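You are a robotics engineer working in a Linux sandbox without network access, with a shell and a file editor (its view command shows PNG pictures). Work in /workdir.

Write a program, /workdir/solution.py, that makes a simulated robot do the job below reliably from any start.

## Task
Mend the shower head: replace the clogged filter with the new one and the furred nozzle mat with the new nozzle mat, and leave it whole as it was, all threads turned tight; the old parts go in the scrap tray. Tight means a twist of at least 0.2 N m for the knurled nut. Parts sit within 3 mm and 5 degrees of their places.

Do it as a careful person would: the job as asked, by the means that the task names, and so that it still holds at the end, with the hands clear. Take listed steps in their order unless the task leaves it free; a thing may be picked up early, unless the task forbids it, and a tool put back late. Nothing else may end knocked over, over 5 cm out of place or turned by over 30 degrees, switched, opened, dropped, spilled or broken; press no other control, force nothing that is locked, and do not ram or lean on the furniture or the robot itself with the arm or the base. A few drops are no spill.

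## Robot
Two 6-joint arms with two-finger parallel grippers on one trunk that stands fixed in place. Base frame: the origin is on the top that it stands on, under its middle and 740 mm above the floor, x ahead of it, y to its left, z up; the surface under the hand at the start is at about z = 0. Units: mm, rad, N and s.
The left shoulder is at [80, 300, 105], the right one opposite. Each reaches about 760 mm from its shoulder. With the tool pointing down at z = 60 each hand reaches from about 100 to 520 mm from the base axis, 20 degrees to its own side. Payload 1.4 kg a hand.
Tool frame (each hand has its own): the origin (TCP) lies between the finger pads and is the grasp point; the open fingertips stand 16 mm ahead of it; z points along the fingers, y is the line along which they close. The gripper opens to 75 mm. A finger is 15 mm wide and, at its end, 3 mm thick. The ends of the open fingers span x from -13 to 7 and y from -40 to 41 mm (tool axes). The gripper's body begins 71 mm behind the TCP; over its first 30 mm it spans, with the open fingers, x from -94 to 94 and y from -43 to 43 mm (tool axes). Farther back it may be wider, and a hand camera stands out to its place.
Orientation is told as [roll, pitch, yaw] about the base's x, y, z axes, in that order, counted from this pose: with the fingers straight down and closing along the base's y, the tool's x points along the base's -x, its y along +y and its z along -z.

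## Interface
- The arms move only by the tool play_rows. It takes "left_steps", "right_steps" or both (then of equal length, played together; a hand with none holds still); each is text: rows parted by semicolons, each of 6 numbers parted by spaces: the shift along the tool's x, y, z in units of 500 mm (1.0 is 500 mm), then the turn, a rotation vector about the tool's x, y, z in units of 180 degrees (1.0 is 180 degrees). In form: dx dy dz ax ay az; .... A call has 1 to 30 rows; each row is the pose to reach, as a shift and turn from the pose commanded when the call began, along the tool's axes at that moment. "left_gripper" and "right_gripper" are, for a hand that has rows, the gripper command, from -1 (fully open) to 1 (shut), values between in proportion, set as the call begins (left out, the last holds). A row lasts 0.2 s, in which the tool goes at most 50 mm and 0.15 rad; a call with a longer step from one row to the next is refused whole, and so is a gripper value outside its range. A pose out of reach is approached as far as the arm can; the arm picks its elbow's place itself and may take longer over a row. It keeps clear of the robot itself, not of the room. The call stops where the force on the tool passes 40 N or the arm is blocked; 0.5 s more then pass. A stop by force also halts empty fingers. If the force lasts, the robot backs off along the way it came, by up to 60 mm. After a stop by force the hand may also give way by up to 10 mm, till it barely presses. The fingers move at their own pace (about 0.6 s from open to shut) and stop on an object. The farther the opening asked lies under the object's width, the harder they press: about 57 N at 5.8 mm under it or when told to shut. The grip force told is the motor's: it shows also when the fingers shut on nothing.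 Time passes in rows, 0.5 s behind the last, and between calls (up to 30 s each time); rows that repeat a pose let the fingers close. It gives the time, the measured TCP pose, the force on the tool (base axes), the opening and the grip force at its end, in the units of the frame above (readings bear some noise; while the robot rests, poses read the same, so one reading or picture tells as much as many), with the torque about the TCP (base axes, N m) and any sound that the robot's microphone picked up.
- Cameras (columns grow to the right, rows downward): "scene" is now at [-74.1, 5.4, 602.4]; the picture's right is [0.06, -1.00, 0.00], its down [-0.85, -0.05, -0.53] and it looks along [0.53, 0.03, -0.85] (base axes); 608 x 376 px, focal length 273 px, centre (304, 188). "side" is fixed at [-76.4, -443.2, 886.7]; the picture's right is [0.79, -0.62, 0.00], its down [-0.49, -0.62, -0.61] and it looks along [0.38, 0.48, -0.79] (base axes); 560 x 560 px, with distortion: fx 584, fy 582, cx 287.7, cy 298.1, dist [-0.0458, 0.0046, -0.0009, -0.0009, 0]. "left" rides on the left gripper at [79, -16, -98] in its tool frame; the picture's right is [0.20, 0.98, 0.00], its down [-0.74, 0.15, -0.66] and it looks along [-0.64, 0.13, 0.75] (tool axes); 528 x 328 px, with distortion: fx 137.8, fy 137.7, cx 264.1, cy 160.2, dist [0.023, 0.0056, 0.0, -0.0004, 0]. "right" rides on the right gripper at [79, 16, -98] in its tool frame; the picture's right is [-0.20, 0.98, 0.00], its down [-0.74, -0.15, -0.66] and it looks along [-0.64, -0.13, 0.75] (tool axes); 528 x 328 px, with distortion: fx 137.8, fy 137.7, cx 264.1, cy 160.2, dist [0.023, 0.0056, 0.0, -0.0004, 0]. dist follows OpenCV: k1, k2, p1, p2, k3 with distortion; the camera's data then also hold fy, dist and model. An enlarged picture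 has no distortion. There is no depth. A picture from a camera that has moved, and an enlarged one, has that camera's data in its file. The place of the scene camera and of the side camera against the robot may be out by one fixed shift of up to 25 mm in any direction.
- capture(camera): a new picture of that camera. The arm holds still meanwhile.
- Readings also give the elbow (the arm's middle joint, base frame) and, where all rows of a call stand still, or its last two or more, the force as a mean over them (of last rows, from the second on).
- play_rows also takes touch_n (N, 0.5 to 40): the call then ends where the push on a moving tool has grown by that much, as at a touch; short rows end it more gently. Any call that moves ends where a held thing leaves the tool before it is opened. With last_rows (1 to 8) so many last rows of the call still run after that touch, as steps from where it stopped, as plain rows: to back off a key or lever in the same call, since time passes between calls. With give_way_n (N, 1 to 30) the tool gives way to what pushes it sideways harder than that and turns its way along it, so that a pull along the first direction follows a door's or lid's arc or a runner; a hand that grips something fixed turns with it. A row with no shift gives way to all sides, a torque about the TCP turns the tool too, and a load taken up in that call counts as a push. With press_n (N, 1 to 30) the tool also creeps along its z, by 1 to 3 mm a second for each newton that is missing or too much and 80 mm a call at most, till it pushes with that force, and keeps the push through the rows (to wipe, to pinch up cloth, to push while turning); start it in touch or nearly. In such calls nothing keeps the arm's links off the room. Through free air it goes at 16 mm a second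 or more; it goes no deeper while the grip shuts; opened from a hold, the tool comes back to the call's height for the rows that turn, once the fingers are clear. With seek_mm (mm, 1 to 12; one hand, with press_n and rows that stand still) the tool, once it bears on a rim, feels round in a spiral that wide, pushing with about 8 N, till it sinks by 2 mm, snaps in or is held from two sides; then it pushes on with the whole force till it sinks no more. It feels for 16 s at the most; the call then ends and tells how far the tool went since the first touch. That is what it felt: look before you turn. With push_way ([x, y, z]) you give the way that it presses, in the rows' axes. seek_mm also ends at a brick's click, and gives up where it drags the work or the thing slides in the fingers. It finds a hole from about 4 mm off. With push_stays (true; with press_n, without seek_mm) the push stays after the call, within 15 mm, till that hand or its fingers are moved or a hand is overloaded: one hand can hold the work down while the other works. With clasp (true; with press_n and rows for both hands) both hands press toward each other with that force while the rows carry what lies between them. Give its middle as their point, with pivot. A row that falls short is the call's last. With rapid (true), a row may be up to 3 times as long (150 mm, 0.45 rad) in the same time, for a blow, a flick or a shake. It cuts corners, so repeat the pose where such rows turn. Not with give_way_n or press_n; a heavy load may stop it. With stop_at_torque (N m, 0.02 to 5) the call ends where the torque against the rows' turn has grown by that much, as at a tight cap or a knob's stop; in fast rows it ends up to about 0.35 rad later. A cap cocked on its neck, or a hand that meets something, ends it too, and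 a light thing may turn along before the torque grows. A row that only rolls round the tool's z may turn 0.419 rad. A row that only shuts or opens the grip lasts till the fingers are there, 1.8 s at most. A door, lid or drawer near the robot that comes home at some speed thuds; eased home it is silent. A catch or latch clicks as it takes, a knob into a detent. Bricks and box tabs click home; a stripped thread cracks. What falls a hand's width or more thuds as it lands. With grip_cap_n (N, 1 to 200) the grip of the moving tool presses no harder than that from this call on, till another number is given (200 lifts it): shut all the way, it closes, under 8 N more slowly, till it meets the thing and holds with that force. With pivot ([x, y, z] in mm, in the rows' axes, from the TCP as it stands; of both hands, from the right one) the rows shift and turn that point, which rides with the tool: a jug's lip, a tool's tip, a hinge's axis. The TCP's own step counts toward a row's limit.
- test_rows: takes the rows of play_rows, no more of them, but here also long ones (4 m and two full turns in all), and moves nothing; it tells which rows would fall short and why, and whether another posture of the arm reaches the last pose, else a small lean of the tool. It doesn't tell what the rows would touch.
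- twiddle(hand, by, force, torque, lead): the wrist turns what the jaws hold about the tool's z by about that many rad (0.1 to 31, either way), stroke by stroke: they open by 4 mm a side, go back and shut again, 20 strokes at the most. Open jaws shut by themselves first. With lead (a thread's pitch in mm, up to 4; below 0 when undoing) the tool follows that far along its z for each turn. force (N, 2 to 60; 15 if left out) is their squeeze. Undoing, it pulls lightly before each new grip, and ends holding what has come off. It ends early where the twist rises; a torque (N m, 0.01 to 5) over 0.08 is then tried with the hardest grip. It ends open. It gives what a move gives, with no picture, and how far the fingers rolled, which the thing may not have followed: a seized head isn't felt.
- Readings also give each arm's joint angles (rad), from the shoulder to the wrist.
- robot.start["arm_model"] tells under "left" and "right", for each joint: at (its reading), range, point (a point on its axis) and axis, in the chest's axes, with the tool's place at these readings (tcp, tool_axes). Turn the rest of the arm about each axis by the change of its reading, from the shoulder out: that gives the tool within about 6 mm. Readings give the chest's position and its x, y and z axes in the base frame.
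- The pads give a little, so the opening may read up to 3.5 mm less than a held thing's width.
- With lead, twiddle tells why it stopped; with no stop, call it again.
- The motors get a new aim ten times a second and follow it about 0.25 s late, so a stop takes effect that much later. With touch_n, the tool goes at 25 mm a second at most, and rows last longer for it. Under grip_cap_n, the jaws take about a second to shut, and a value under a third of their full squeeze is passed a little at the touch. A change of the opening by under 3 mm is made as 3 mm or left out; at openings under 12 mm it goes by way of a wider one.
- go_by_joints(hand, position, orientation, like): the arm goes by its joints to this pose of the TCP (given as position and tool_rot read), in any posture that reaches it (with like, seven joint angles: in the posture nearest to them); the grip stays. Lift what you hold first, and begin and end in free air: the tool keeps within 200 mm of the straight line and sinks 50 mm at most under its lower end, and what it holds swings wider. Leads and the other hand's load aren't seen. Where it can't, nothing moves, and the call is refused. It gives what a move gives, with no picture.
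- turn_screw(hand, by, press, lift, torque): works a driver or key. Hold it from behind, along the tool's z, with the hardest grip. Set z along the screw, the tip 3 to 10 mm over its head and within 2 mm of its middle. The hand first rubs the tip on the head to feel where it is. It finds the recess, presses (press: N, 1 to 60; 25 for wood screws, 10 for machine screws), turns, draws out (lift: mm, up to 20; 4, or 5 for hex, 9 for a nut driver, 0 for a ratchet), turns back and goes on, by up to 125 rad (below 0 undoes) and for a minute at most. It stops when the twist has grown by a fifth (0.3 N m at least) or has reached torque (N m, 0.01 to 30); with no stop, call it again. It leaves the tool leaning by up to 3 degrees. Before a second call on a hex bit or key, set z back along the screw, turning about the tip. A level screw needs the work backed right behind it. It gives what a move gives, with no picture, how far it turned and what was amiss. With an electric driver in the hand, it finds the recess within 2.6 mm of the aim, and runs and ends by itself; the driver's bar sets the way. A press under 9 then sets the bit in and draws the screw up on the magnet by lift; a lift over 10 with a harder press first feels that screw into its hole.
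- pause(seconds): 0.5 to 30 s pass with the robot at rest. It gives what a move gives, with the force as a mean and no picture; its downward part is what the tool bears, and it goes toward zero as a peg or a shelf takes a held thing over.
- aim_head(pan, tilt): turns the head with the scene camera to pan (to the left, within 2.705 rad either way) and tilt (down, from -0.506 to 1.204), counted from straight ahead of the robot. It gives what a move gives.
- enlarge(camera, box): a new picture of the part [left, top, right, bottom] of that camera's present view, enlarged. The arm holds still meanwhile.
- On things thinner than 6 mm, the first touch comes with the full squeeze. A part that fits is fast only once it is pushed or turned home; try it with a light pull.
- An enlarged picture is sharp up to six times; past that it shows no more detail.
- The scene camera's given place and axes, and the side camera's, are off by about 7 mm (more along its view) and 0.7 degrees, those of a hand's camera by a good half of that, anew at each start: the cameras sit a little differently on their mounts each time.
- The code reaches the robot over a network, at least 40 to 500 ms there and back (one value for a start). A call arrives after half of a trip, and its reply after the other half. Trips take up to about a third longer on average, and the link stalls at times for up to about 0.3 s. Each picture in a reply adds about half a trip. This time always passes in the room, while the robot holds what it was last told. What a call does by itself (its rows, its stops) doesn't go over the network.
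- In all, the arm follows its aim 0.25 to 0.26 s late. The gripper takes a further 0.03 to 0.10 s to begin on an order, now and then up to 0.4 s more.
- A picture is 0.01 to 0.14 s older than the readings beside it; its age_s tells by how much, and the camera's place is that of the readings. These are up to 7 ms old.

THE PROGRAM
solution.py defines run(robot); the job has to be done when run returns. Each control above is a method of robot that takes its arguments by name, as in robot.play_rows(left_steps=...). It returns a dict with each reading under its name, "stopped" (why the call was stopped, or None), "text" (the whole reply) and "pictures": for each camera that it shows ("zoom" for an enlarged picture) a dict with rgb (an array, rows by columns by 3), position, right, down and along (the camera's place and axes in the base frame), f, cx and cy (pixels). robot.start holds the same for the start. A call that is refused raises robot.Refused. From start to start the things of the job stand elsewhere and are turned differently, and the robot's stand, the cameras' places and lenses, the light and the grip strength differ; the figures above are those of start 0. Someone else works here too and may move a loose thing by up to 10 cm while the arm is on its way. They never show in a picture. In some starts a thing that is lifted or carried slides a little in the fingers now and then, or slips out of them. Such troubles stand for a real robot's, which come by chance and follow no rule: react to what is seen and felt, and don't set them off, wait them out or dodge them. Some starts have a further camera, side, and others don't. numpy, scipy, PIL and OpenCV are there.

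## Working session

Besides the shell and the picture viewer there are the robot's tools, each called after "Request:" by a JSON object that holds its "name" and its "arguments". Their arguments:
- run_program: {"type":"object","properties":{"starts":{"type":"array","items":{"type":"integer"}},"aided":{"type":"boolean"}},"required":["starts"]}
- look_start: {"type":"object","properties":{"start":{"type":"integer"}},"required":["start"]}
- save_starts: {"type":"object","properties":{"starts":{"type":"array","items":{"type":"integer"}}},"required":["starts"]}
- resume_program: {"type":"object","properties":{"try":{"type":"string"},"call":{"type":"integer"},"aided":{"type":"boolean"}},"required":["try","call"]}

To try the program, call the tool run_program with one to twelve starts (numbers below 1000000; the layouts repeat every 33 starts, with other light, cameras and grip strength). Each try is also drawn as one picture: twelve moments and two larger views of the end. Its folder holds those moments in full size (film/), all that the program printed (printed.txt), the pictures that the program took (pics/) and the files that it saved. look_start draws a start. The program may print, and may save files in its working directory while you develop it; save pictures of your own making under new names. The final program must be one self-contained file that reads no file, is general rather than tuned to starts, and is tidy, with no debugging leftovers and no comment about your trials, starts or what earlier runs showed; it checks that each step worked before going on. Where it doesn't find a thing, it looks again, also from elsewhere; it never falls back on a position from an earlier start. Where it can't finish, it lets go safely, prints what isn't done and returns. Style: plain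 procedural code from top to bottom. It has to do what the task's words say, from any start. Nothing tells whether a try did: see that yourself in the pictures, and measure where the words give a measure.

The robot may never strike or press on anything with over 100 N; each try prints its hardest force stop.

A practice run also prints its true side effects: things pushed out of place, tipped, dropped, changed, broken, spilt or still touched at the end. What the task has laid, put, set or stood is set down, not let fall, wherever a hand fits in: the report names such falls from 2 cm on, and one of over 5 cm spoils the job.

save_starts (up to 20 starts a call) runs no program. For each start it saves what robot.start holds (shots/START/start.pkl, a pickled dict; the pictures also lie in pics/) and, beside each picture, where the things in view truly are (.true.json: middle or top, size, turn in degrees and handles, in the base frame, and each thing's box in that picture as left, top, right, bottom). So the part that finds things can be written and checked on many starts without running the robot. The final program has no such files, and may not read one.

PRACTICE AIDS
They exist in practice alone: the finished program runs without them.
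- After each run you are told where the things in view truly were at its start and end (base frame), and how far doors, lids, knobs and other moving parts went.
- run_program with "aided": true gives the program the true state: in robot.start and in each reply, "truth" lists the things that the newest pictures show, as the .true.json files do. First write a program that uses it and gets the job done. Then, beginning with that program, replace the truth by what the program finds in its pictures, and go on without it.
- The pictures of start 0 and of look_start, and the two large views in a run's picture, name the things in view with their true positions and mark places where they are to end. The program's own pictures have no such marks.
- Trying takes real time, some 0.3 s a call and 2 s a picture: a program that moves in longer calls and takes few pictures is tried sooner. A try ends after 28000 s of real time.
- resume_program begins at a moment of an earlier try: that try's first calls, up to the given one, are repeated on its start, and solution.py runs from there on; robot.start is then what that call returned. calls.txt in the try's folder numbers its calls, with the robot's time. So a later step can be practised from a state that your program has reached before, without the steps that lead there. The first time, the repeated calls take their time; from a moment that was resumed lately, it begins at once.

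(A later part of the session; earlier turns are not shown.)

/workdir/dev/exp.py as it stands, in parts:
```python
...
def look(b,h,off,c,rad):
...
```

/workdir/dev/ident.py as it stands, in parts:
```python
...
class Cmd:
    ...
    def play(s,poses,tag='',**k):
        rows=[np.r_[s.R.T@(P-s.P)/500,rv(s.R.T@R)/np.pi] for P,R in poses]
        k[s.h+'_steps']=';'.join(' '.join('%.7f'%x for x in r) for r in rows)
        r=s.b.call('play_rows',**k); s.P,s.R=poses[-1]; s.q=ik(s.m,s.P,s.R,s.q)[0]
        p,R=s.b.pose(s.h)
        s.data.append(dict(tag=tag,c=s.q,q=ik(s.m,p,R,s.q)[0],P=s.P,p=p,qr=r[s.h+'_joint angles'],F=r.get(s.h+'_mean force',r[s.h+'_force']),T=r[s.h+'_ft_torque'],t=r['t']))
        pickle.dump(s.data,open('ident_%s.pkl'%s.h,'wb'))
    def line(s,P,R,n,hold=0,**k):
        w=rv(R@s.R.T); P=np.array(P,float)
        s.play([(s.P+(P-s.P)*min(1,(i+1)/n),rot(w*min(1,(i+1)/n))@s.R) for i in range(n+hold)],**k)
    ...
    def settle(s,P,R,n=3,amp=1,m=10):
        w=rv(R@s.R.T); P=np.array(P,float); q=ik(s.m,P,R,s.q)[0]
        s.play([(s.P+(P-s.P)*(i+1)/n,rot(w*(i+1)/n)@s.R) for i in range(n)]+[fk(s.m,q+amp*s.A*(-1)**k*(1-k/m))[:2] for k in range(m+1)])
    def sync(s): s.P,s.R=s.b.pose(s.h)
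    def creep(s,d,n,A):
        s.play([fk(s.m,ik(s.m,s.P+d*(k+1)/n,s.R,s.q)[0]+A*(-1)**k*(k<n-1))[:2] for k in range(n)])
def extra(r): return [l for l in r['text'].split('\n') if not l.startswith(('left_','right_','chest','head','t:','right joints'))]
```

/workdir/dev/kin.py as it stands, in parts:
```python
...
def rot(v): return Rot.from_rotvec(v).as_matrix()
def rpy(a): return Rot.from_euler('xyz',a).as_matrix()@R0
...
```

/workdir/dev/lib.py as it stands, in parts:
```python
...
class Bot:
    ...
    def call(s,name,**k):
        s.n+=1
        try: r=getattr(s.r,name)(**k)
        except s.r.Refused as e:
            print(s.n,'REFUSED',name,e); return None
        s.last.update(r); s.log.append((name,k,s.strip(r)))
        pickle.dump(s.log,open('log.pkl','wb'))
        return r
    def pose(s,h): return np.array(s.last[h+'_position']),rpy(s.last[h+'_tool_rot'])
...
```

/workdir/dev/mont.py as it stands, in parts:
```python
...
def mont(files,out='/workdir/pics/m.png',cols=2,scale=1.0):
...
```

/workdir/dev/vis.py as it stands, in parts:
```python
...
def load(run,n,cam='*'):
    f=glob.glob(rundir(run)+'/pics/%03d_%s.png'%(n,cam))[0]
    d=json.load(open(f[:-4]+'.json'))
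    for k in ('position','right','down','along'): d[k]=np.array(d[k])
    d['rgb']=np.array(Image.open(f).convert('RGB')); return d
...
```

```bash
cd /workdir; cat runs/012*/dbg.txt | cut -c1-330
cat > solution.py <<'EOF'
import sys; sys.path.insert(0,'/workdir/dev')
from ident import *
def run(robot):
    robot.start['arm_model']=pickle.load(open('/workdir/shots/0/start.pkl','rb'))['arm_model']
    b=Bot(robot); h='right'; off=np.array([1.69,3.38,-2.35])
    b.call('pause',seconds=.5); c=Cmd(b,h)
    def at(yaw,dz,d=(0,0)):
        t=(yaw+25)/119; x=(1-t)*np.r_[283.9,-7.5,89.3,np.radians([.35,-2.33])]+t*np.r_[284,-6.8,91.8,np.radians([.7,-3.2])]
        N=rot([x[3],x[4],0]); Q=N@rpy([0,0,np.radians(yaw)])
        return x[:3]+N[:,2]*dz+Q@[d[0],d[1],0],Q
    def st(tag,yaw,pic=True):
        P,Q=at(yaw,0); e=Q.T@(b.pose(h)[0]-P)
        if pic: look(b,h,off,P+[0,0,20],40)
        log(b.n,tag,e*[1,1,-1],'yaw %.1f'%np.degrees(b.last[h+'_tool_rot'][2]),b.last[h+'_force'],b.last[h+'_ft_torque'],b.last[h+'_opening'],[(t['centre'],t['yaw'],t['tilt']) for t in b.last['truth'] if 'nut' in t['name']] if pic else '',extra(b.log[-1-pic][2]))
    def turn(y0,y1,z0,z1,d=(0,0),**k):
        m=int(abs(y1-y0)/8)+1
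        c.play([at(y0+(y1-y0)*(i+1)/m,z0+(z1-z0)*(i+1)/m,d) for i in range(m)],**k)
    c.settle(*at(94,47),5); c.sync()
    for d in ((0,0),(2,0),(-2,0),(0,2),(0,-2),(3.5,0),(-3.5,0),(0,0)):
        c.settle(*at(94,47,d),3,m=6); c.creep(c.R[:,2]*15,14,.6*c.A); st(str(d),94); 
        c.line(*at(94,47,d),4)
    c.settle(*at(94,47,d),3,m=6); c.creep(c.R[:,2]*15,14,.6*c.A)
    dz=36.7
    for i in range(22):
        turn(94,-25,dz-(4 if i<2 else 0),dz-.42-(4 if i<2 else 0)); dz=max(29,dz-.42)
        if i<3 or i>16: st('turned %d'%i,-25)
        if i<3:
            c.line(*at(-25,dz+6),3); st('pull',-25,False); c.line(*at(-25,dz),3)
        c.line(c.P,c.R,1,right_gripper=-.1)
        if i>16: st('open',-25)
        turn(-25,94,dz,dz); c.line(c.P,c.R,1,right_gripper=1)
EOF
```

```text
none hover [0.99 0.2  0.66] [0.59 0.57 0.77] end [0.27 0.08 0.01] [0.44 0.32 0.02] [22, 21, 23, 23, 22, 22, 21, 24] []
half hover [0.54 0.53 0.29] [0.44 0.81 0.86] end [1.31 1.52 0.06] [1.24 1.73 0.06] [23, 29, 22, 29, 21, 29, 23, 29] [[2.5, 3.5], [2.4, 4.0], [2.3, 2.9], [2.9, 2.5]]
full hover [0.73 0.26 0.32] [0.44 0.62 1.  ] end [1.91 2.19 0.09] [1.8  1.83 0.08] [29, 23, 29, 21, 29, 22, 21, 28] [[2.5, 4.2], [3.9, 4.5], [4.1, 2.4], [3.9, 4.5]]
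alt hover [1.06 0.15 0.19] [0.8  0.41 0.76] end [0.54 0.23 0.02] [0.47 0.52 0.02] [21, 24, 23, 21, 23, 28, 23, 22] [[1.0, -0.5]]
lift hover [1.24 0.43 0.32] [0.62 0.51 0.89] end [0.39 0.22 0.02] [0.52 0.36 0.02] [21, 21, 23, 21, 23, 21, 20, 21] []
```

Request:
{"name": "resume_program", "arguments": {"try": "009_start0", "call": 195, "aided": true}}

```text
start 0: the program ran to its end; ended at 606 s after 143 calls; force stops 0; side effects: rose nut is still touched; picture: runs/013_start0/film.png
truly, at the start (base frame, mm): new filter middle [228.0, 116.0, 5.0], turned 20.0 degrees; new nozzle mat middle [418.0, 229.0, 8.0], turned -94.0 degrees; face frame middle [283.0, -13.0, 89.0], turned -90.0 degrees; knurled nut middle [283.0, -13.0, 105.0], turned -90.0 degrees; furred nozzle mat middle [283.0, -13.0, 85.0], turned -90.0 degrees; scrap tray top [300.0, -274.0, 4.0], turned -117.0 degrees; scrap tray middle [300.0, -274.0, 13.0], turned -117.0 degrees; shower head leaflet middle [619.0, 89.0, 133.0], turned -94.0 degrees
truly, at the end (base frame, mm): new filter middle [228.0, 116.0, 5.0], turned 20.0 degrees; new nozzle mat middle [418.0, 229.0, 8.0], turned -94.0 degrees; face frame middle [283.0, -13.0, 89.0], turned -91.0 degrees; knurled nut middle [283.0, -13.0, 105.0], turned -17.0 degrees; furred nozzle mat middle [283.0, -13.0, 85.0], turned -91.0 degrees; scrap tray top [300.0, -274.0, 4.0], turned -117.0 degrees; scrap tray middle [300.0, -274.0, 13.0], turned -117.0 degrees; shower head leaflet middle [619.0, 89.0, 133.0], turned -94.0 degrees
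```

```bash
cd /workdir; cat runs/013*/dbg.txt | cut -c1-230
```

```text
5 (0, 0) [-0.21 -2.39 38.73] yaw 94.0 [3.3, 7.0, 5.8] [-0.05, 0.09, 0.05] 25.6 [([285.0, -13.0, 116.0], 16.0, 1)] []
9 (2, 0) [ 1.69 -2.24 38.55] yaw 94.0 [-0.3, 0.1, 1.7] [0.09, 0.0, -0.04] 25.6 [([285.0, -15.0, 116.0], 16.0, 1)] []
13 (-2, 0) [-2.99 -2.68 38.69] yaw 93.8 [0.4, 3.1, 4.4] [-0.04, 0.0, 0.0] 25.6 [([286.0, -11.0, 116.0], 16.0, 1)] []
17 (0, 2) [-0.83 -0.05 35.75] yaw 94.1 [1.1, 3.1, 3.4] [-0.16, 0.17, 0.05] 25.6 [([283.0, -13.0, 112.0], 16.0, 0)] []
21 (0, -2) [ 2.26 -3.18 38.1 ] yaw 93.8 [-2.8, -1.0, 1.3] [-0.07, 0.0, 0.02] 25.6 [([286.0, -16.0, 115.0], 16.0, 1)] []
25 (3.5, 0) [ 3.47 -1.9  38.28] yaw 93.9 [1.0, 2.0, 4.7] [-0.02, 0.06, 0.0] 25.6 [([285.0, -17.0, 115.0], 16.0, 1)] []
29 (-3.5, 0) [-2.76 -1.64 38.35] yaw 93.9 [-2.9, -4.7, -0.1] [0.07, -0.01, -0.05] 25.6 [([285.0, -11.0, 116.0], 16.0, 1)] []
33 (0, 0) [-0.97 -2.9  37.99] yaw 93.9 [-1.7, -2.7, 2.1] [0.0, -0.07, -0.05] 25.6 [([286.0, -13.0, 116.0], 16.0, 1)] []
38 turned 0 [-0.11  0.07 35.12] yaw -24.5 [-0.3, 1.0, 2.8] [0.12, 0.03, 0.07] 25.6 [([283.0, -13.0, 112.0], -102.0, 0)] []
39 pull [ 0.04 -0.77 35.35] yaw -24.4 [-6.2, -6.3, -8.2] [0.47, -0.25, -0.02] 25.6  []
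45 turned 1 [ 1.13  0.37 35.16] yaw -24.4 [3.6, 4.2, 4.3] [-0.12, 0.2, 0.05] 25.6 [([283.0, -13.0, 112.0], 138.0, 0)] []
46 pull [ 1.17 -0.97 35.29] yaw -24.5 [-4.6, -3.5, -3.7] [0.3, -0.15, 0.01] 25.6  []
52 turned 2 [ 2.43  0.32 35.41] yaw -24.2 [3.1, 3.6, 2.6] [0.06, 0.09, 0.08] 25.9 [([283.0, -13.0, 111.0], 21.0, 0)] []
53 pull [ 2.5  -0.49 35.13] yaw -24.2 [-3.5, -3.9, -4.8] [0.38, -0.04, -0.01] 25.9  []
115 turned 17 [ 2.38  0.3  28.9 ] yaw -24.2 [4.7, 7.2, 2.1] [-0.36, 0.22, 0.11] 25.8 [([283.0, -13.0, 105.0], 54.0, 0)] []
117 open [ 2.32  0.44 28.99] yaw -24.6 [1.6, 2.4, 1.3] [0.02, 0.05, -0.01] 40.8 [([283.0, -13.0, 105.0], 54.0, 0)] []
121 turned 18 [-0.67  0.4  28.99] yaw -22.4 [0.9, 1.3, 1.2] [0.28, -0.15, 0.32] 25.6 [([283.0, -13.0, 105.0], -15.0, 0)] []
123 open [-0.55  1.33 28.67] yaw -23.9 [1.9, 0.2, -0.2] [0.01, -0.03, 0.11] 41.7 [([283.0, -13.0, 105.0], -15.0, 0)] []
127 turned 19 [-0.57 -0.53 29.22] yaw -22.5 [-2.4, -2.3, -0.7] [-0.2, 0.03, 0.25] 25.6 [([283.0, -13.0, 105.0], -15.0, 0)] []
129 open [-0.07  0.56 29.51] yaw -24.0 [-1.1, -1.4, -0.3] [0.0, -0.01, 0.04] 41.7 [([283.0, -13.0, 105.0], -15.0, 0)] []
133 turned 20 [-0.05  0.43 27.81] yaw -22.3 [2.3, 3.9, 1.2] [0.27, -0.03, 0.33] 25.8 [([283.0, -13.0, 105.0], -16.0, 0)] []
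135 open [-0.79  0.78 28.18] yaw -24.7 [0.8, 1.0, -0.1] [0.02, -0.03, 0.04] 40.8 [([283.0, -13.0, 105.0], -16.0, 0)] []
139 turned 21 [-0.49  0.53 28.7 ] yaw -22.0 [2.7, 1.2, 0.7] [0.31, -0.15, 0.28] 25.8 [([283.0, -13.0, 105.0], -17.0, 0)] []
141 open [-0.6   1.46 28.47] yaw -24.0 [1.0, 1.9, 1.0] [-0.01, -0.03, 0.05] 40.8 [([283.0, -13.0, 105.0], -17.0, 0)] []
```

```bash
cd /workdir; ls; ls dev runs shots | head -100
```

```text
dev
pics
runs
shots
solution.py
start0
dev:
__pycache__
exp.py
ident.py
kin.py
lib.py
mont.py
plot.py
t1.py
t2.py
t3.py
t4.py
t5.py
vis.py

runs:
003_start0
004_start0
005_start0
006_start0
006_start1
006_start2
006_start3
006_start4
006_start5
006_start6
006_start7
006_start8
006_start9
007_start0
008_start0
009_start0
010_start0
011_start0
011_start4
012_start0
013_start0

shots:
0
1
10
11
12
13
14
15
16
17
18
19
2
20
21
22
23
24
25
26
27
28
29
3
30
31
32
4
5
6
7
8
9
```

```bash
cd /workdir/dev; cat kin.py lib.py vis.py
```

```text
import numpy as np, pickle
from scipy.spatial.transform import Rotation as Rot
R0=np.diag([-1.,1,-1])
def rot(v): return Rot.from_rotvec(v).as_matrix()
def rpy(a): return Rot.from_euler('xyz',a).as_matrix()@R0
def fk(m,q,chest=np.array([0,0,105.])):
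    R=np.eye(3); t=np.zeros(3); ax=[]; pt=[]
    for i in range(7):
        a=np.array(m['axis'][i]); p=np.array(m['point'][i])
        ax.append(R@a); pt.append(R@p+t+chest)
        if i==2: continue
        Ri=rot(a/np.linalg.norm(a)*(q[i]-m['at'][i]))
        t=t+R@(p-Ri@p); R=R@Ri
    return R@np.array(m['tcp'])+t+chest, R@np.array(m['tool_axes']).T, np.array(ax), np.array(pt)
def ik(m,p,R,q=None):
    q=np.array(m['at'] if q is None else q,float)
    for it in range(60):
        P,Q,ax,pt=fk(m,q)
        e=np.r_[p-P,200*Rot.from_matrix(R@Q.T).as_rotvec()]
        if np.abs(e).max()<0.01: break
        J=np.r_[np.cross(ax,P-pt).T,200*ax.T]
        d=np.linalg.solve(J.T@J+25*np.eye(7),J.T@e)
        q=q+d*min(1,0.4/np.abs(d).max())
    return q,np.abs(e).max()
if __name__=='__main__':
    s=pickle.load(open('../shots/0/start.pkl','rb')); m=s['arm_model']['right']
    np.set_printoptions(precision=3,suppress=True,linewidth=160)
    lo,hi=np.array(m['range']).T
    for yaw in (0,45,90,110):
      print('yaw',yaw)
      for r in (150,200,250,300,340,360,380,400,420,450,480,500,520):
        zs=[]
        for z in range(0,220,5):
            q,e=ik(m,np.array([60+r,-300,z]),rpy([0,0,np.radians(yaw)]))
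            if e<0.1 and (q>=lo-1e-3).all() and (q<=hi+1e-3).all(): zs.append(z)
        print('  ',r,(min(zs),max(zs)) if zs else None,end=';')
      print()
    import json,glob
    for s in range(33):
        th={}
        for f in glob.glob(f'../shots/{s}/pics/*.true.json'):
            for t in json.load(open(f))['things']:
                if 'centre' in t: th[t['name']]=t
        print(s,*[f"{n[:10]}: L{np.hypot(th[n]['centre'][0]-60,th[n]['centre'][1]-300):.0f} R{np.hypot(th[n]['centre'][0]-60,th[n]['centre'][1]+300):.0f} |" for n in ('knurled nut','new filter','new nozzle mat','scrap tray')], 'filter-head',round(np.hypot(*(np.array(th['new filter']['centre'])-th['knurled nut']['centre'])[:2])), 'mat-head',round(np.hypot(*(np.array(th['new nozzle mat']['centre'])-th['knurled nut']['centre'])[:2])))
import numpy as np, pickle, sys
from scipy.spatial.transform import Rotation as Rot
np.set_printoptions(precision=2,suppress=True,linewidth=170)
R0=np.diag([-1.,1,-1])
def rot(v): return Rot.from_rotvec(v).as_matrix()
def rv(R): return Rot.from_matrix(R).as_rotvec()
def rpy(a): return Rot.from_euler('xyz',a).as_matrix()@R0
def log(*a):
    print(*a,file=open("dbg.txt","a"))
class Bot:
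    def __init__(s,robot):
        s.r=robot; s.last=dict(robot.start); s.log=[('start',{},s.strip(robot.start))]; s.n=0
    def strip(s,r):
        d={k:v for k,v in r.items() if k!='pictures'}
        d['pictures']={c:{k:v for k,v in p.items() if k!='rgb'} for c,p in r.get('pictures',{}).items()}
        return d
    def call(s,name,**k):
        s.n+=1
        try: r=getattr(s.r,name)(**k)
        except s.r.Refused as e:
            print(s.n,'REFUSED',name,e); return None
        s.last.update(r); s.log.append((name,k,s.strip(r)))
        pickle.dump(s.log,open('log.pkl','wb'))
        return r
    def pose(s,h): return np.array(s.last[h+'_position']),rpy(s.last[h+'_tool_rot'])
    def show(s,h,tag=''):
        L=s.last
        log(s.n,tag,'t',L['t'],'p',L[h+'_position'],'r',np.degrees(L[h+'_tool_rot']),'F',L[h+'_force'],'T',L[h+'_ft_torque'],'o',L[h+'_opening'],L[h+'_grip_force'],'q',L[h+'_joint angles'],L['stopped'] or '')
    def rel(s,h,dp=(0,0,0),dw=(0,0,0),step=25,astep=0.1,hold=1,grip=None,**k):
        p,R=s.pose(h); d=R.T@np.array(dp,float); w=R.T@np.array(dw,float)
        n=int(max(1,np.ceil(np.linalg.norm(d)/step),np.ceil(np.linalg.norm(w)/astep)))
        assert n+hold<=30
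        rows=[np.r_[d/500,w/np.pi]*min(1,(i+1)/n) for i in range(n+hold)]
        k[h+'_steps']=';'.join(' '.join('%.6f'%x for x in r) for r in rows)
        if grip is not None: k[h+'_gripper']=grip
        return s.call('play_rows',**k)
    def to(s,h,P,Q,**k):
        p,R=s.pose(h)
        return s.rel(h,np.array(P)-p,rv(Q@R.T),**k)
    def zoom(s,cam,box): return s.call('enlarge',camera=cam,box=[int(x) for x in box])
import numpy as np, cv2, json, glob, pickle
from PIL import Image
from lib import rot, rv, rpy
def rundir(run): return glob.glob('/workdir/runs/%03d_start%d'%run if isinstance(run,tuple) else '/workdir/runs/%03d_*'%run)[0]
def load(run,n,cam='*'):
    f=glob.glob(rundir(run)+'/pics/%03d_%s.png'%(n,cam))[0]
    d=json.load(open(f[:-4]+'.json'))
    for k in ('position','right','down','along'): d[k]=np.array(d[k])
    d['rgb']=np.array(Image.open(f).convert('RGB')); return d
def project(pic,P):
    d=np.asarray(P,float)-pic['position']
    z=d@pic['along']; x=d@pic['right']/z; y=d@pic['down']/z
    if 'dist' in pic:
        k1,k2,p1,p2,k3=pic['dist']; r=x*x+y*y; s=1+k1*r+k2*r*r+k3*r**3
        x,y=x*s+2*p1*x*y+p2*(r+2*x*x),y*s+p1*(r+2*y*y)+2*p2*x*y
    return np.stack([pic['cx']+pic['f']*x-.5,pic['cy']+pic.get('fy',pic['f'])*y-.5],-1)
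def ray(pic,uv):
    uv=np.asarray(uv,float)
    return pic['along']+(uv[...,:1]+.5-pic['cx'])/pic['f']*pic['right']+(uv[...,1:]+.5-pic['cy'])/pic['f']*pic['down']
def sample(img,uv):
    sh=uv.shape[:-1]; uv=uv.reshape(-1,uv.shape[-2],2).astype(np.float32)
    return cv2.remap(img,uv[...,0],uv[...,1],cv2.INTER_LINEAR,borderMode=cv2.BORDER_CONSTANT,borderValue=(np.nan,)*3).reshape(sh+img.shape[2:])
def cpts(x,r,h,a):
    R=rot([x[3],x[4],0]); r=np.asarray(r,float)
    return x[:3]+np.stack(np.broadcast_arrays(r*np.cos(a),r*np.sin(a),h+0*a),-1)@R.T
def fit(pic,circles,x,widths=(6,3,1.5,0.8,0.8),free_r=(),free_h=(),N=180,verbose=False):
    img=cv2.GaussianBlur(np.sqrt(pic['rgb'].astype(np.float32)),(0,0),1.0)
    a=np.arange(N)*2*np.pi/N; x=np.array(x,float); circles=[list(c) for c in circles]
    for w in widths:
        obs=[]
        for ci,(r,h) in enumerate(circles):
            t=np.linspace(-w,w,41)
            uv=project(pic,cpts(x,r+t[None],h,a[:,None]))
            n=uv[:,-1]-uv[:,0]; n/=np.linalg.norm(n,axis=1,keepdims=True)
            g=np.nan_to_num(np.linalg.norm(sample(img,uv+n[:,None])-sample(img,uv-n[:,None]),axis=-1))
            k=(g*np.exp(-.5*(t/w)**2)).argmax(1); i=np.arange(N)
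            for _ in range(5):
                kk=np.clip(k,1,39); k=np.where(g[i,kk+1]>g[i,k],kk+1,np.where(g[i,kk-1]>g[i,k],kk-1,k))
            ok=(k>0)&(k<40)&(g[i,k]>0.3)
            obs.append(ray(pic,uv[i,k][ok]))
        def res(v):
            R=rot([v[3],v[4],0]); out=[]; cs=[list(c) for c in circles]
            for j,ci in enumerate(free_r): cs[ci][0]=v[5+j]
            for j,ci in enumerate(free_h): cs[ci][1]=v[5+len(free_r)+j]
            o=R.T@(pic['position']-v[:3])
            for (r,h),d in zip(cs,obs):
                d=d@R; P=o+d*((h-o[2])/d[:,2:]); out.append(np.hypot(P[:,0],P[:,1])-r)
            return out,cs
        from scipy.optimize import least_squares
        v=np.r_[x,[circles[c][0] for c in free_r],[circles[c][1] for c in free_h]]
        s=least_squares(lambda v:np.concatenate(res(v)[0]),v,loss='cauchy',f_scale=w/6,x_scale=np.r_[1,1,1,.02,.02,np.ones(len(v)-5)])
        x=s.x[:5]; e,cs=res(s.x)
        if w<2: circles=cs
    if verbose: print('x',x[:3],np.degrees(x[3:]),'circles',np.array(circles).tolist(),[(int((abs(k)<.25).sum()),round(float(np.median(abs(k))),3)) for k in e])
    return x
def draw(pic,x,circles,img=None,col=(0,255,0),S=1,N=120):
    if img is None: img=cv2.resize(pic['rgb'],None,fx=S,fy=S,interpolation=cv2.INTER_CUBIC)
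    for r,h in circles:
        for u,v in (project(pic,cpts(np.asarray(x,float),r,h,np.arange(N)*2*np.pi/N))+.5)*S-.5:
            if 0<=u<img.shape[1]-1 and 0<=v<img.shape[0]-1: img[int(round(v)),int(round(u))]=col
    return img
def ortho(pic,x,h,half,res):
    g=np.arange(-half,half+1e-6,res); X,Y=np.meshgrid(g,-g)
    P=np.asarray(x[:3])+np.stack([X,Y,X*0+h],-1)@rot([x[3],x[4],0]).T
    return np.nan_to_num(sample(pic['rgb'].astype(np.float32),project(pic,P))).astype(np.uint8)
```

```bash
cd /workdir/dev; cat exp.py ident.py mont.py; cat ../solution.py
```

```text
from lib import *
from vis import *
from scipy.optimize import least_squares
def tips(pics):
    gs=[cv2.GaussianBlur(p['rgb'].astype(np.float32).mean(2),(0,0),1.0) for p in pics]
    bg=np.max(gs,0); out=[]
    for g in gs:
        dark=np.median(g[g<0.8*bg])
        m=((g<(bg+dark)/2)&(g<0.88*bg)).astype(np.uint8)
        m=cv2.morphologyEx(m,cv2.MORPH_OPEN,np.ones((3,3)))
        n,lab,st,_=cv2.connectedComponentsWithStats(m); t=[]
        for i in range(1,n):
            if st[i,4]>500:
                ys,xs=np.nonzero(lab==i); top=ys.min(); k=ys<top+6
                t.append((xs[k].mean(),top-.5))
        out.append(sorted(t))
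    return out
def calib(b,h):
    pics=[];L=[]
    for g in (0.3,-0.2,-1):
        b.rel(h,grip=g,hold=2); pics.append(b.zoom(h,[211,100,317,166])['pictures']['zoom']); L.append((*b.pose(h),b.last[h+'_opening']))
    T=tips(pics)
    def res(v):
        return np.concatenate([project(p,P+R@(v+[0,sg*(o/2+1.65),0]))-uv for p,(P,R,o),t in zip(pics,L,T) if len(t)==2 for sg,uv in zip((-1,1),t)])
    off=np.array([6,0,15.5])-least_squares(res,[6,0,16]).x
    log('cam off',h,off.tolist()); return off
def look(b,h,off,c,rad):
    P,R=b.pose(h); p0=b.log[0][2]['pictures'].get(h) if False else None
    s=1 if h=='right' else -1
    pic=dict(position=P+R@(np.array([79,16*s,-98])+off),right=R@[-.2*s,.98,0],down=R@[-.74,-.15*s,-.66],along=R@[-.64,-.13*s,.75],f=137.8,cx=264,cy=160)
    a=np.arange(24)*np.pi/12; uv=project(pic,np.array(c[:3])+np.c_[rad*np.cos(a),rad*np.sin(a),0*a])
    lo=np.maximum(uv.min(0),0); hi=np.minimum(uv.max(0),[528,328])
    p=b.zoom(h,[*lo,*hi])['pictures']['zoom']; p['position']=p['position']+R@off
    pickle.dump((p,P,R),open('look_%03d.pkl'%b.n,'wb'))
    return p
def truth(b):
    for t in b.last['truth']:
        if 'centre' in t and 'leaf' not in t['name'] and 'tray' not in t['name']: log('   T',t['name'],t['centre'],t['size'],t['yaw'],t['tilt'],t['foot_top_z'])
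def servo(b,h,off,x,circles,dz,yaw,n=3,first=True,rad=72,tol=0.6):
    for i in range(n+1):
        p=look(b,h,off,x,rad)
        x=fit(p,circles[:1],x,widths=(8,5,3) if first and i==0 else (3,)); x=fit(p,circles,x,widths=(2,1,.8))
        N=rot([x[3],x[4],0]); P,R=b.pose(h); T=x[:3]+N@[0,0,dz]; Q=N@rpy([0,0,yaw])
        log(b.n,'servo x',x[:3],np.degrees(x[3:]),'err',T-P,np.degrees(rv(Q@R.T)))
        if i==n or (np.linalg.norm((T-P)[:2])<tol and abs(T-P)[2]<1): break
        b.to(h,T,Q,step=10)
    return x
from exp import *
from kin import fk, ik
class Cmd:
    def __init__(s,b,h):
        s.b=b; s.h=h; s.m=b.r.start['arm_model'][h]; s.P,s.R=b.pose(h); s.q=ik(s.m,s.P,s.R)[0]; s.data=[]
    def play(s,poses,tag='',**k):
        rows=[np.r_[s.R.T@(P-s.P)/500,rv(s.R.T@R)/np.pi] for P,R in poses]
        k[s.h+'_steps']=';'.join(' '.join('%.7f'%x for x in r) for r in rows)
        r=s.b.call('play_rows',**k); s.P,s.R=poses[-1]; s.q=ik(s.m,s.P,s.R,s.q)[0]
        p,R=s.b.pose(s.h)
        s.data.append(dict(tag=tag,c=s.q,q=ik(s.m,p,R,s.q)[0],P=s.P,p=p,qr=r[s.h+'_joint angles'],F=r.get(s.h+'_mean force',r[s.h+'_force']),T=r[s.h+'_ft_torque'],t=r['t']))
        pickle.dump(s.data,open('ident_%s.pkl'%s.h,'wb'))
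    def line(s,P,R,n,hold=0,**k):
        w=rv(R@s.R.T); P=np.array(P,float)
        s.play([(s.P+(P-s.P)*min(1,(i+1)/n),rot(w*min(1,(i+1)/n))@s.R) for i in range(n+hold)],**k)
    def joints(s,qs,**k): s.play([fk(s.m,q)[:2] for q in qs],**k)
    A=np.array([1,1,0,1,2,2,2])*.012
    def settle(s,P,R,n=3,amp=1,m=10):
        w=rv(R@s.R.T); P=np.array(P,float); q=ik(s.m,P,R,s.q)[0]
        s.play([(s.P+(P-s.P)*(i+1)/n,rot(w*(i+1)/n)@s.R) for i in range(n)]+[fk(s.m,q+amp*s.A*(-1)**k*(1-k/m))[:2] for k in range(m+1)])
    def sync(s): s.P,s.R=s.b.pose(s.h)
    def creep(s,d,n,A):
        s.play([fk(s.m,ik(s.m,s.P+d*(k+1)/n,s.R,s.q)[0]+A*(-1)**k*(k<n-1))[:2] for k in range(n)])
def extra(r): return [l for l in r['text'].split('\n') if not l.startswith(('left_','right_','chest','head','t:','right joints'))]
import sys,glob
from PIL import Image, ImageDraw
def mont(files,out='/workdir/pics/m.png',cols=2,scale=1.0):
    ims=[]
    for f in files:
        i=Image.open(f).convert('RGB') if isinstance(f,str) else Image.fromarray(f)
        if scale!=1: i=i.resize((int(i.width*scale),int(i.height*scale)),Image.LANCZOS)
        if isinstance(f,str): ImageDraw.Draw(i).text((3,3),f.split('/')[-1],fill=(255,255,0))
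        ims.append(i)
    w=max(i.width for i in ims); h=max(i.height for i in ims)
    W=Image.new('RGB',(w*cols,h*((len(ims)+cols-1)//cols)))
    for k,i in enumerate(ims): W.paste(i,((k%cols)*w,(k//cols)*h))
    W.save(out)
if __name__=='__main__':
    run=glob.glob('/workdir/runs/%03d_*'%int(sys.argv[1]))[0]
    cols=int(sys.argv[2]); scale=float(sys.argv[3]); fs=[]
    for a in sys.argv[4:]:
        if '-' in a:
            lo,hi=map(int,a.split('-'))
            fs+=[f for f in sorted(glob.glob(run+'/pics/*.png')) if lo<=int(f.split('/')[-1].split('_')[0])<=hi]
        else: fs+=sorted(glob.glob(run+'/pics/%03d_*.png'%int(a)))
    mont(fs,cols=cols,scale=scale)
import sys; sys.path.insert(0,'/workdir/dev')
from ident import *
def run(robot):
    robot.start['arm_model']=pickle.load(open('/workdir/shots/0/start.pkl','rb'))['arm_model']
    b=Bot(robot); h='right'; off=np.array([1.69,3.38,-2.35])
    b.call('pause',seconds=.5); c=Cmd(b,h)
    def at(yaw,dz,d=(0,0)):
        t=(yaw+25)/119; x=(1-t)*np.r_[283.9,-7.5,89.3,np.radians([.35,-2.33])]+t*np.r_[284,-6.8,91.8,np.radians([.7,-3.2])]
        N=rot([x[3],x[4],0]); Q=N@rpy([0,0,np.radians(yaw)])
        return x[:3]+N[:,2]*dz+Q@[d[0],d[1],0],Q
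    def st(tag,yaw,pic=True):
        P,Q=at(yaw,0); e=Q.T@(b.pose(h)[0]-P)
        if pic: look(b,h,off,P+[0,0,20],40)
        log(b.n,tag,e*[1,1,-1],'yaw %.1f'%np.degrees(b.last[h+'_tool_rot'][2]),b.last[h+'_force'],b.last[h+'_ft_torque'],b.last[h+'_opening'],[(t['centre'],t['yaw'],t['tilt']) for t in b.last['truth'] if 'nut' in t['name']] if pic else '',extra(b.log[-1-pic][2]))
    def turn(y0,y1,z0,z1,d=(0,0),**k):
        m=int(abs(y1-y0)/8)+1
        c.play([at(y0+(y1-y0)*(i+1)/m,z0+(z1-z0)*(i+1)/m,d) for i in range(m)],**k)
    c.settle(*at(94,47),5); c.sync()
    for d in ((0,0),(2,0),(-2,0),(0,2),(0,-2),(3.5,0),(-3.5,0),(0,0)):
        c.settle(*at(94,47,d),3,m=6); c.creep(c.R[:,2]*15,14,.6*c.A); st(str(d),94); 
        c.line(*at(94,47,d),4)
    c.settle(*at(94,47,d),3,m=6); c.creep(c.R[:,2]*15,14,.6*c.A)
    dz=36.7
    for i in range(22):
        turn(94,-25,dz-(4 if i<2 else 0),dz-.42-(4 if i<2 else 0)); dz=max(29,dz-.42)
        if i<3 or i>16: st('turned %d'%i,-25)
        if i<3:
            c.line(*at(-25,dz+6),3); st('pull',-25,False); c.line(*at(-25,dz),3)
        c.line(c.P,c.R,1,right_gripper=-.1)
        if i>16: st('open',-25)
        turn(-25,94,dz,dz); c.line(c.P,c.R,1,right_gripper=1)
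```

View /workdir/start0/pics/000_scene.png

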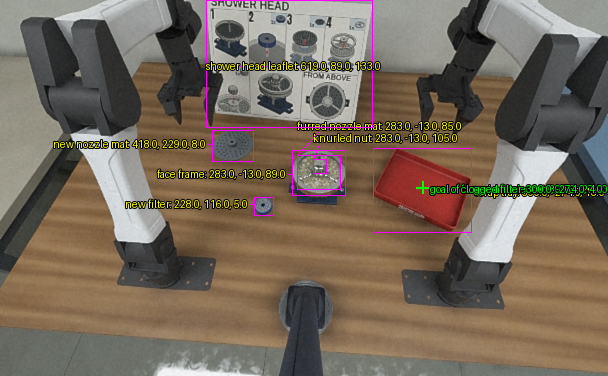

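View /workdir/start0/pics/000_side.png

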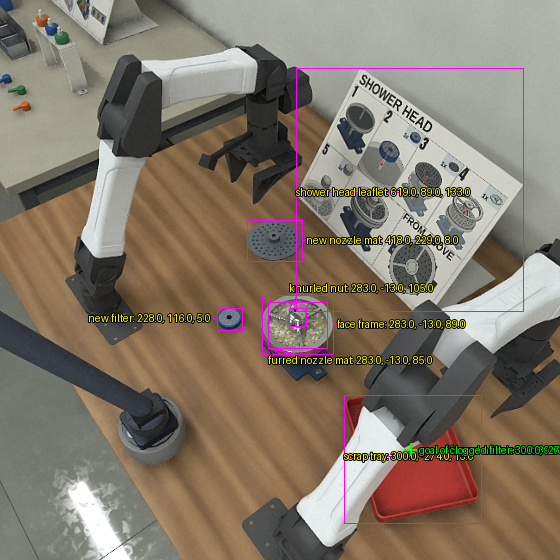

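```bash
cd /workdir/dev; python3 -c "
import pickle,glob,numpy as np
from mont import mont
L=[pickle.load(open('../runs/009_start0/look_%03d.pkl'%n,'rb'))[0]['rgb'] for n in (22,29,36,44,53,57,65,78,86,99)]
print([l.shape for l in L])
import os
print(sorted(os.listdir('../runs/009_start0')))
mont(L,cols=4,scale=0.75)
"
```

```text
[(328, 528, 3), (328, 528, 3), (328, 528, 3), (328, 528, 3), (328, 528, 3), (328, 528, 3), (328, 528, 3), (328, 528, 3), (328, 528, 3), (328, 528, 3)]
['calls.txt', 'dbg.txt', 'film', 'film.png', 'log.pkl', 'look_006.pkl', 'look_014.pkl', 'look_022.pkl', 'look_029.pkl', 'look_032.pkl', 'look_036.pkl', 'look_040.pkl', 'look_042.pkl', 'look_044.pkl', 'look_050.pkl', 'look_053.pkl', 'look_057.pkl', 'look_061.pkl', 'look_063.pkl', 'look_065.pkl', 'look_071.pkl', 'look_074.pkl', 'look_078.pkl', 'look_082.pkl', 'look_084.pkl', 'look_086.pkl', 'look_092.pkl', 'look_095.pkl', 'look_099.pkl', 'pics', 'printed.txt', 'solution.py']
```

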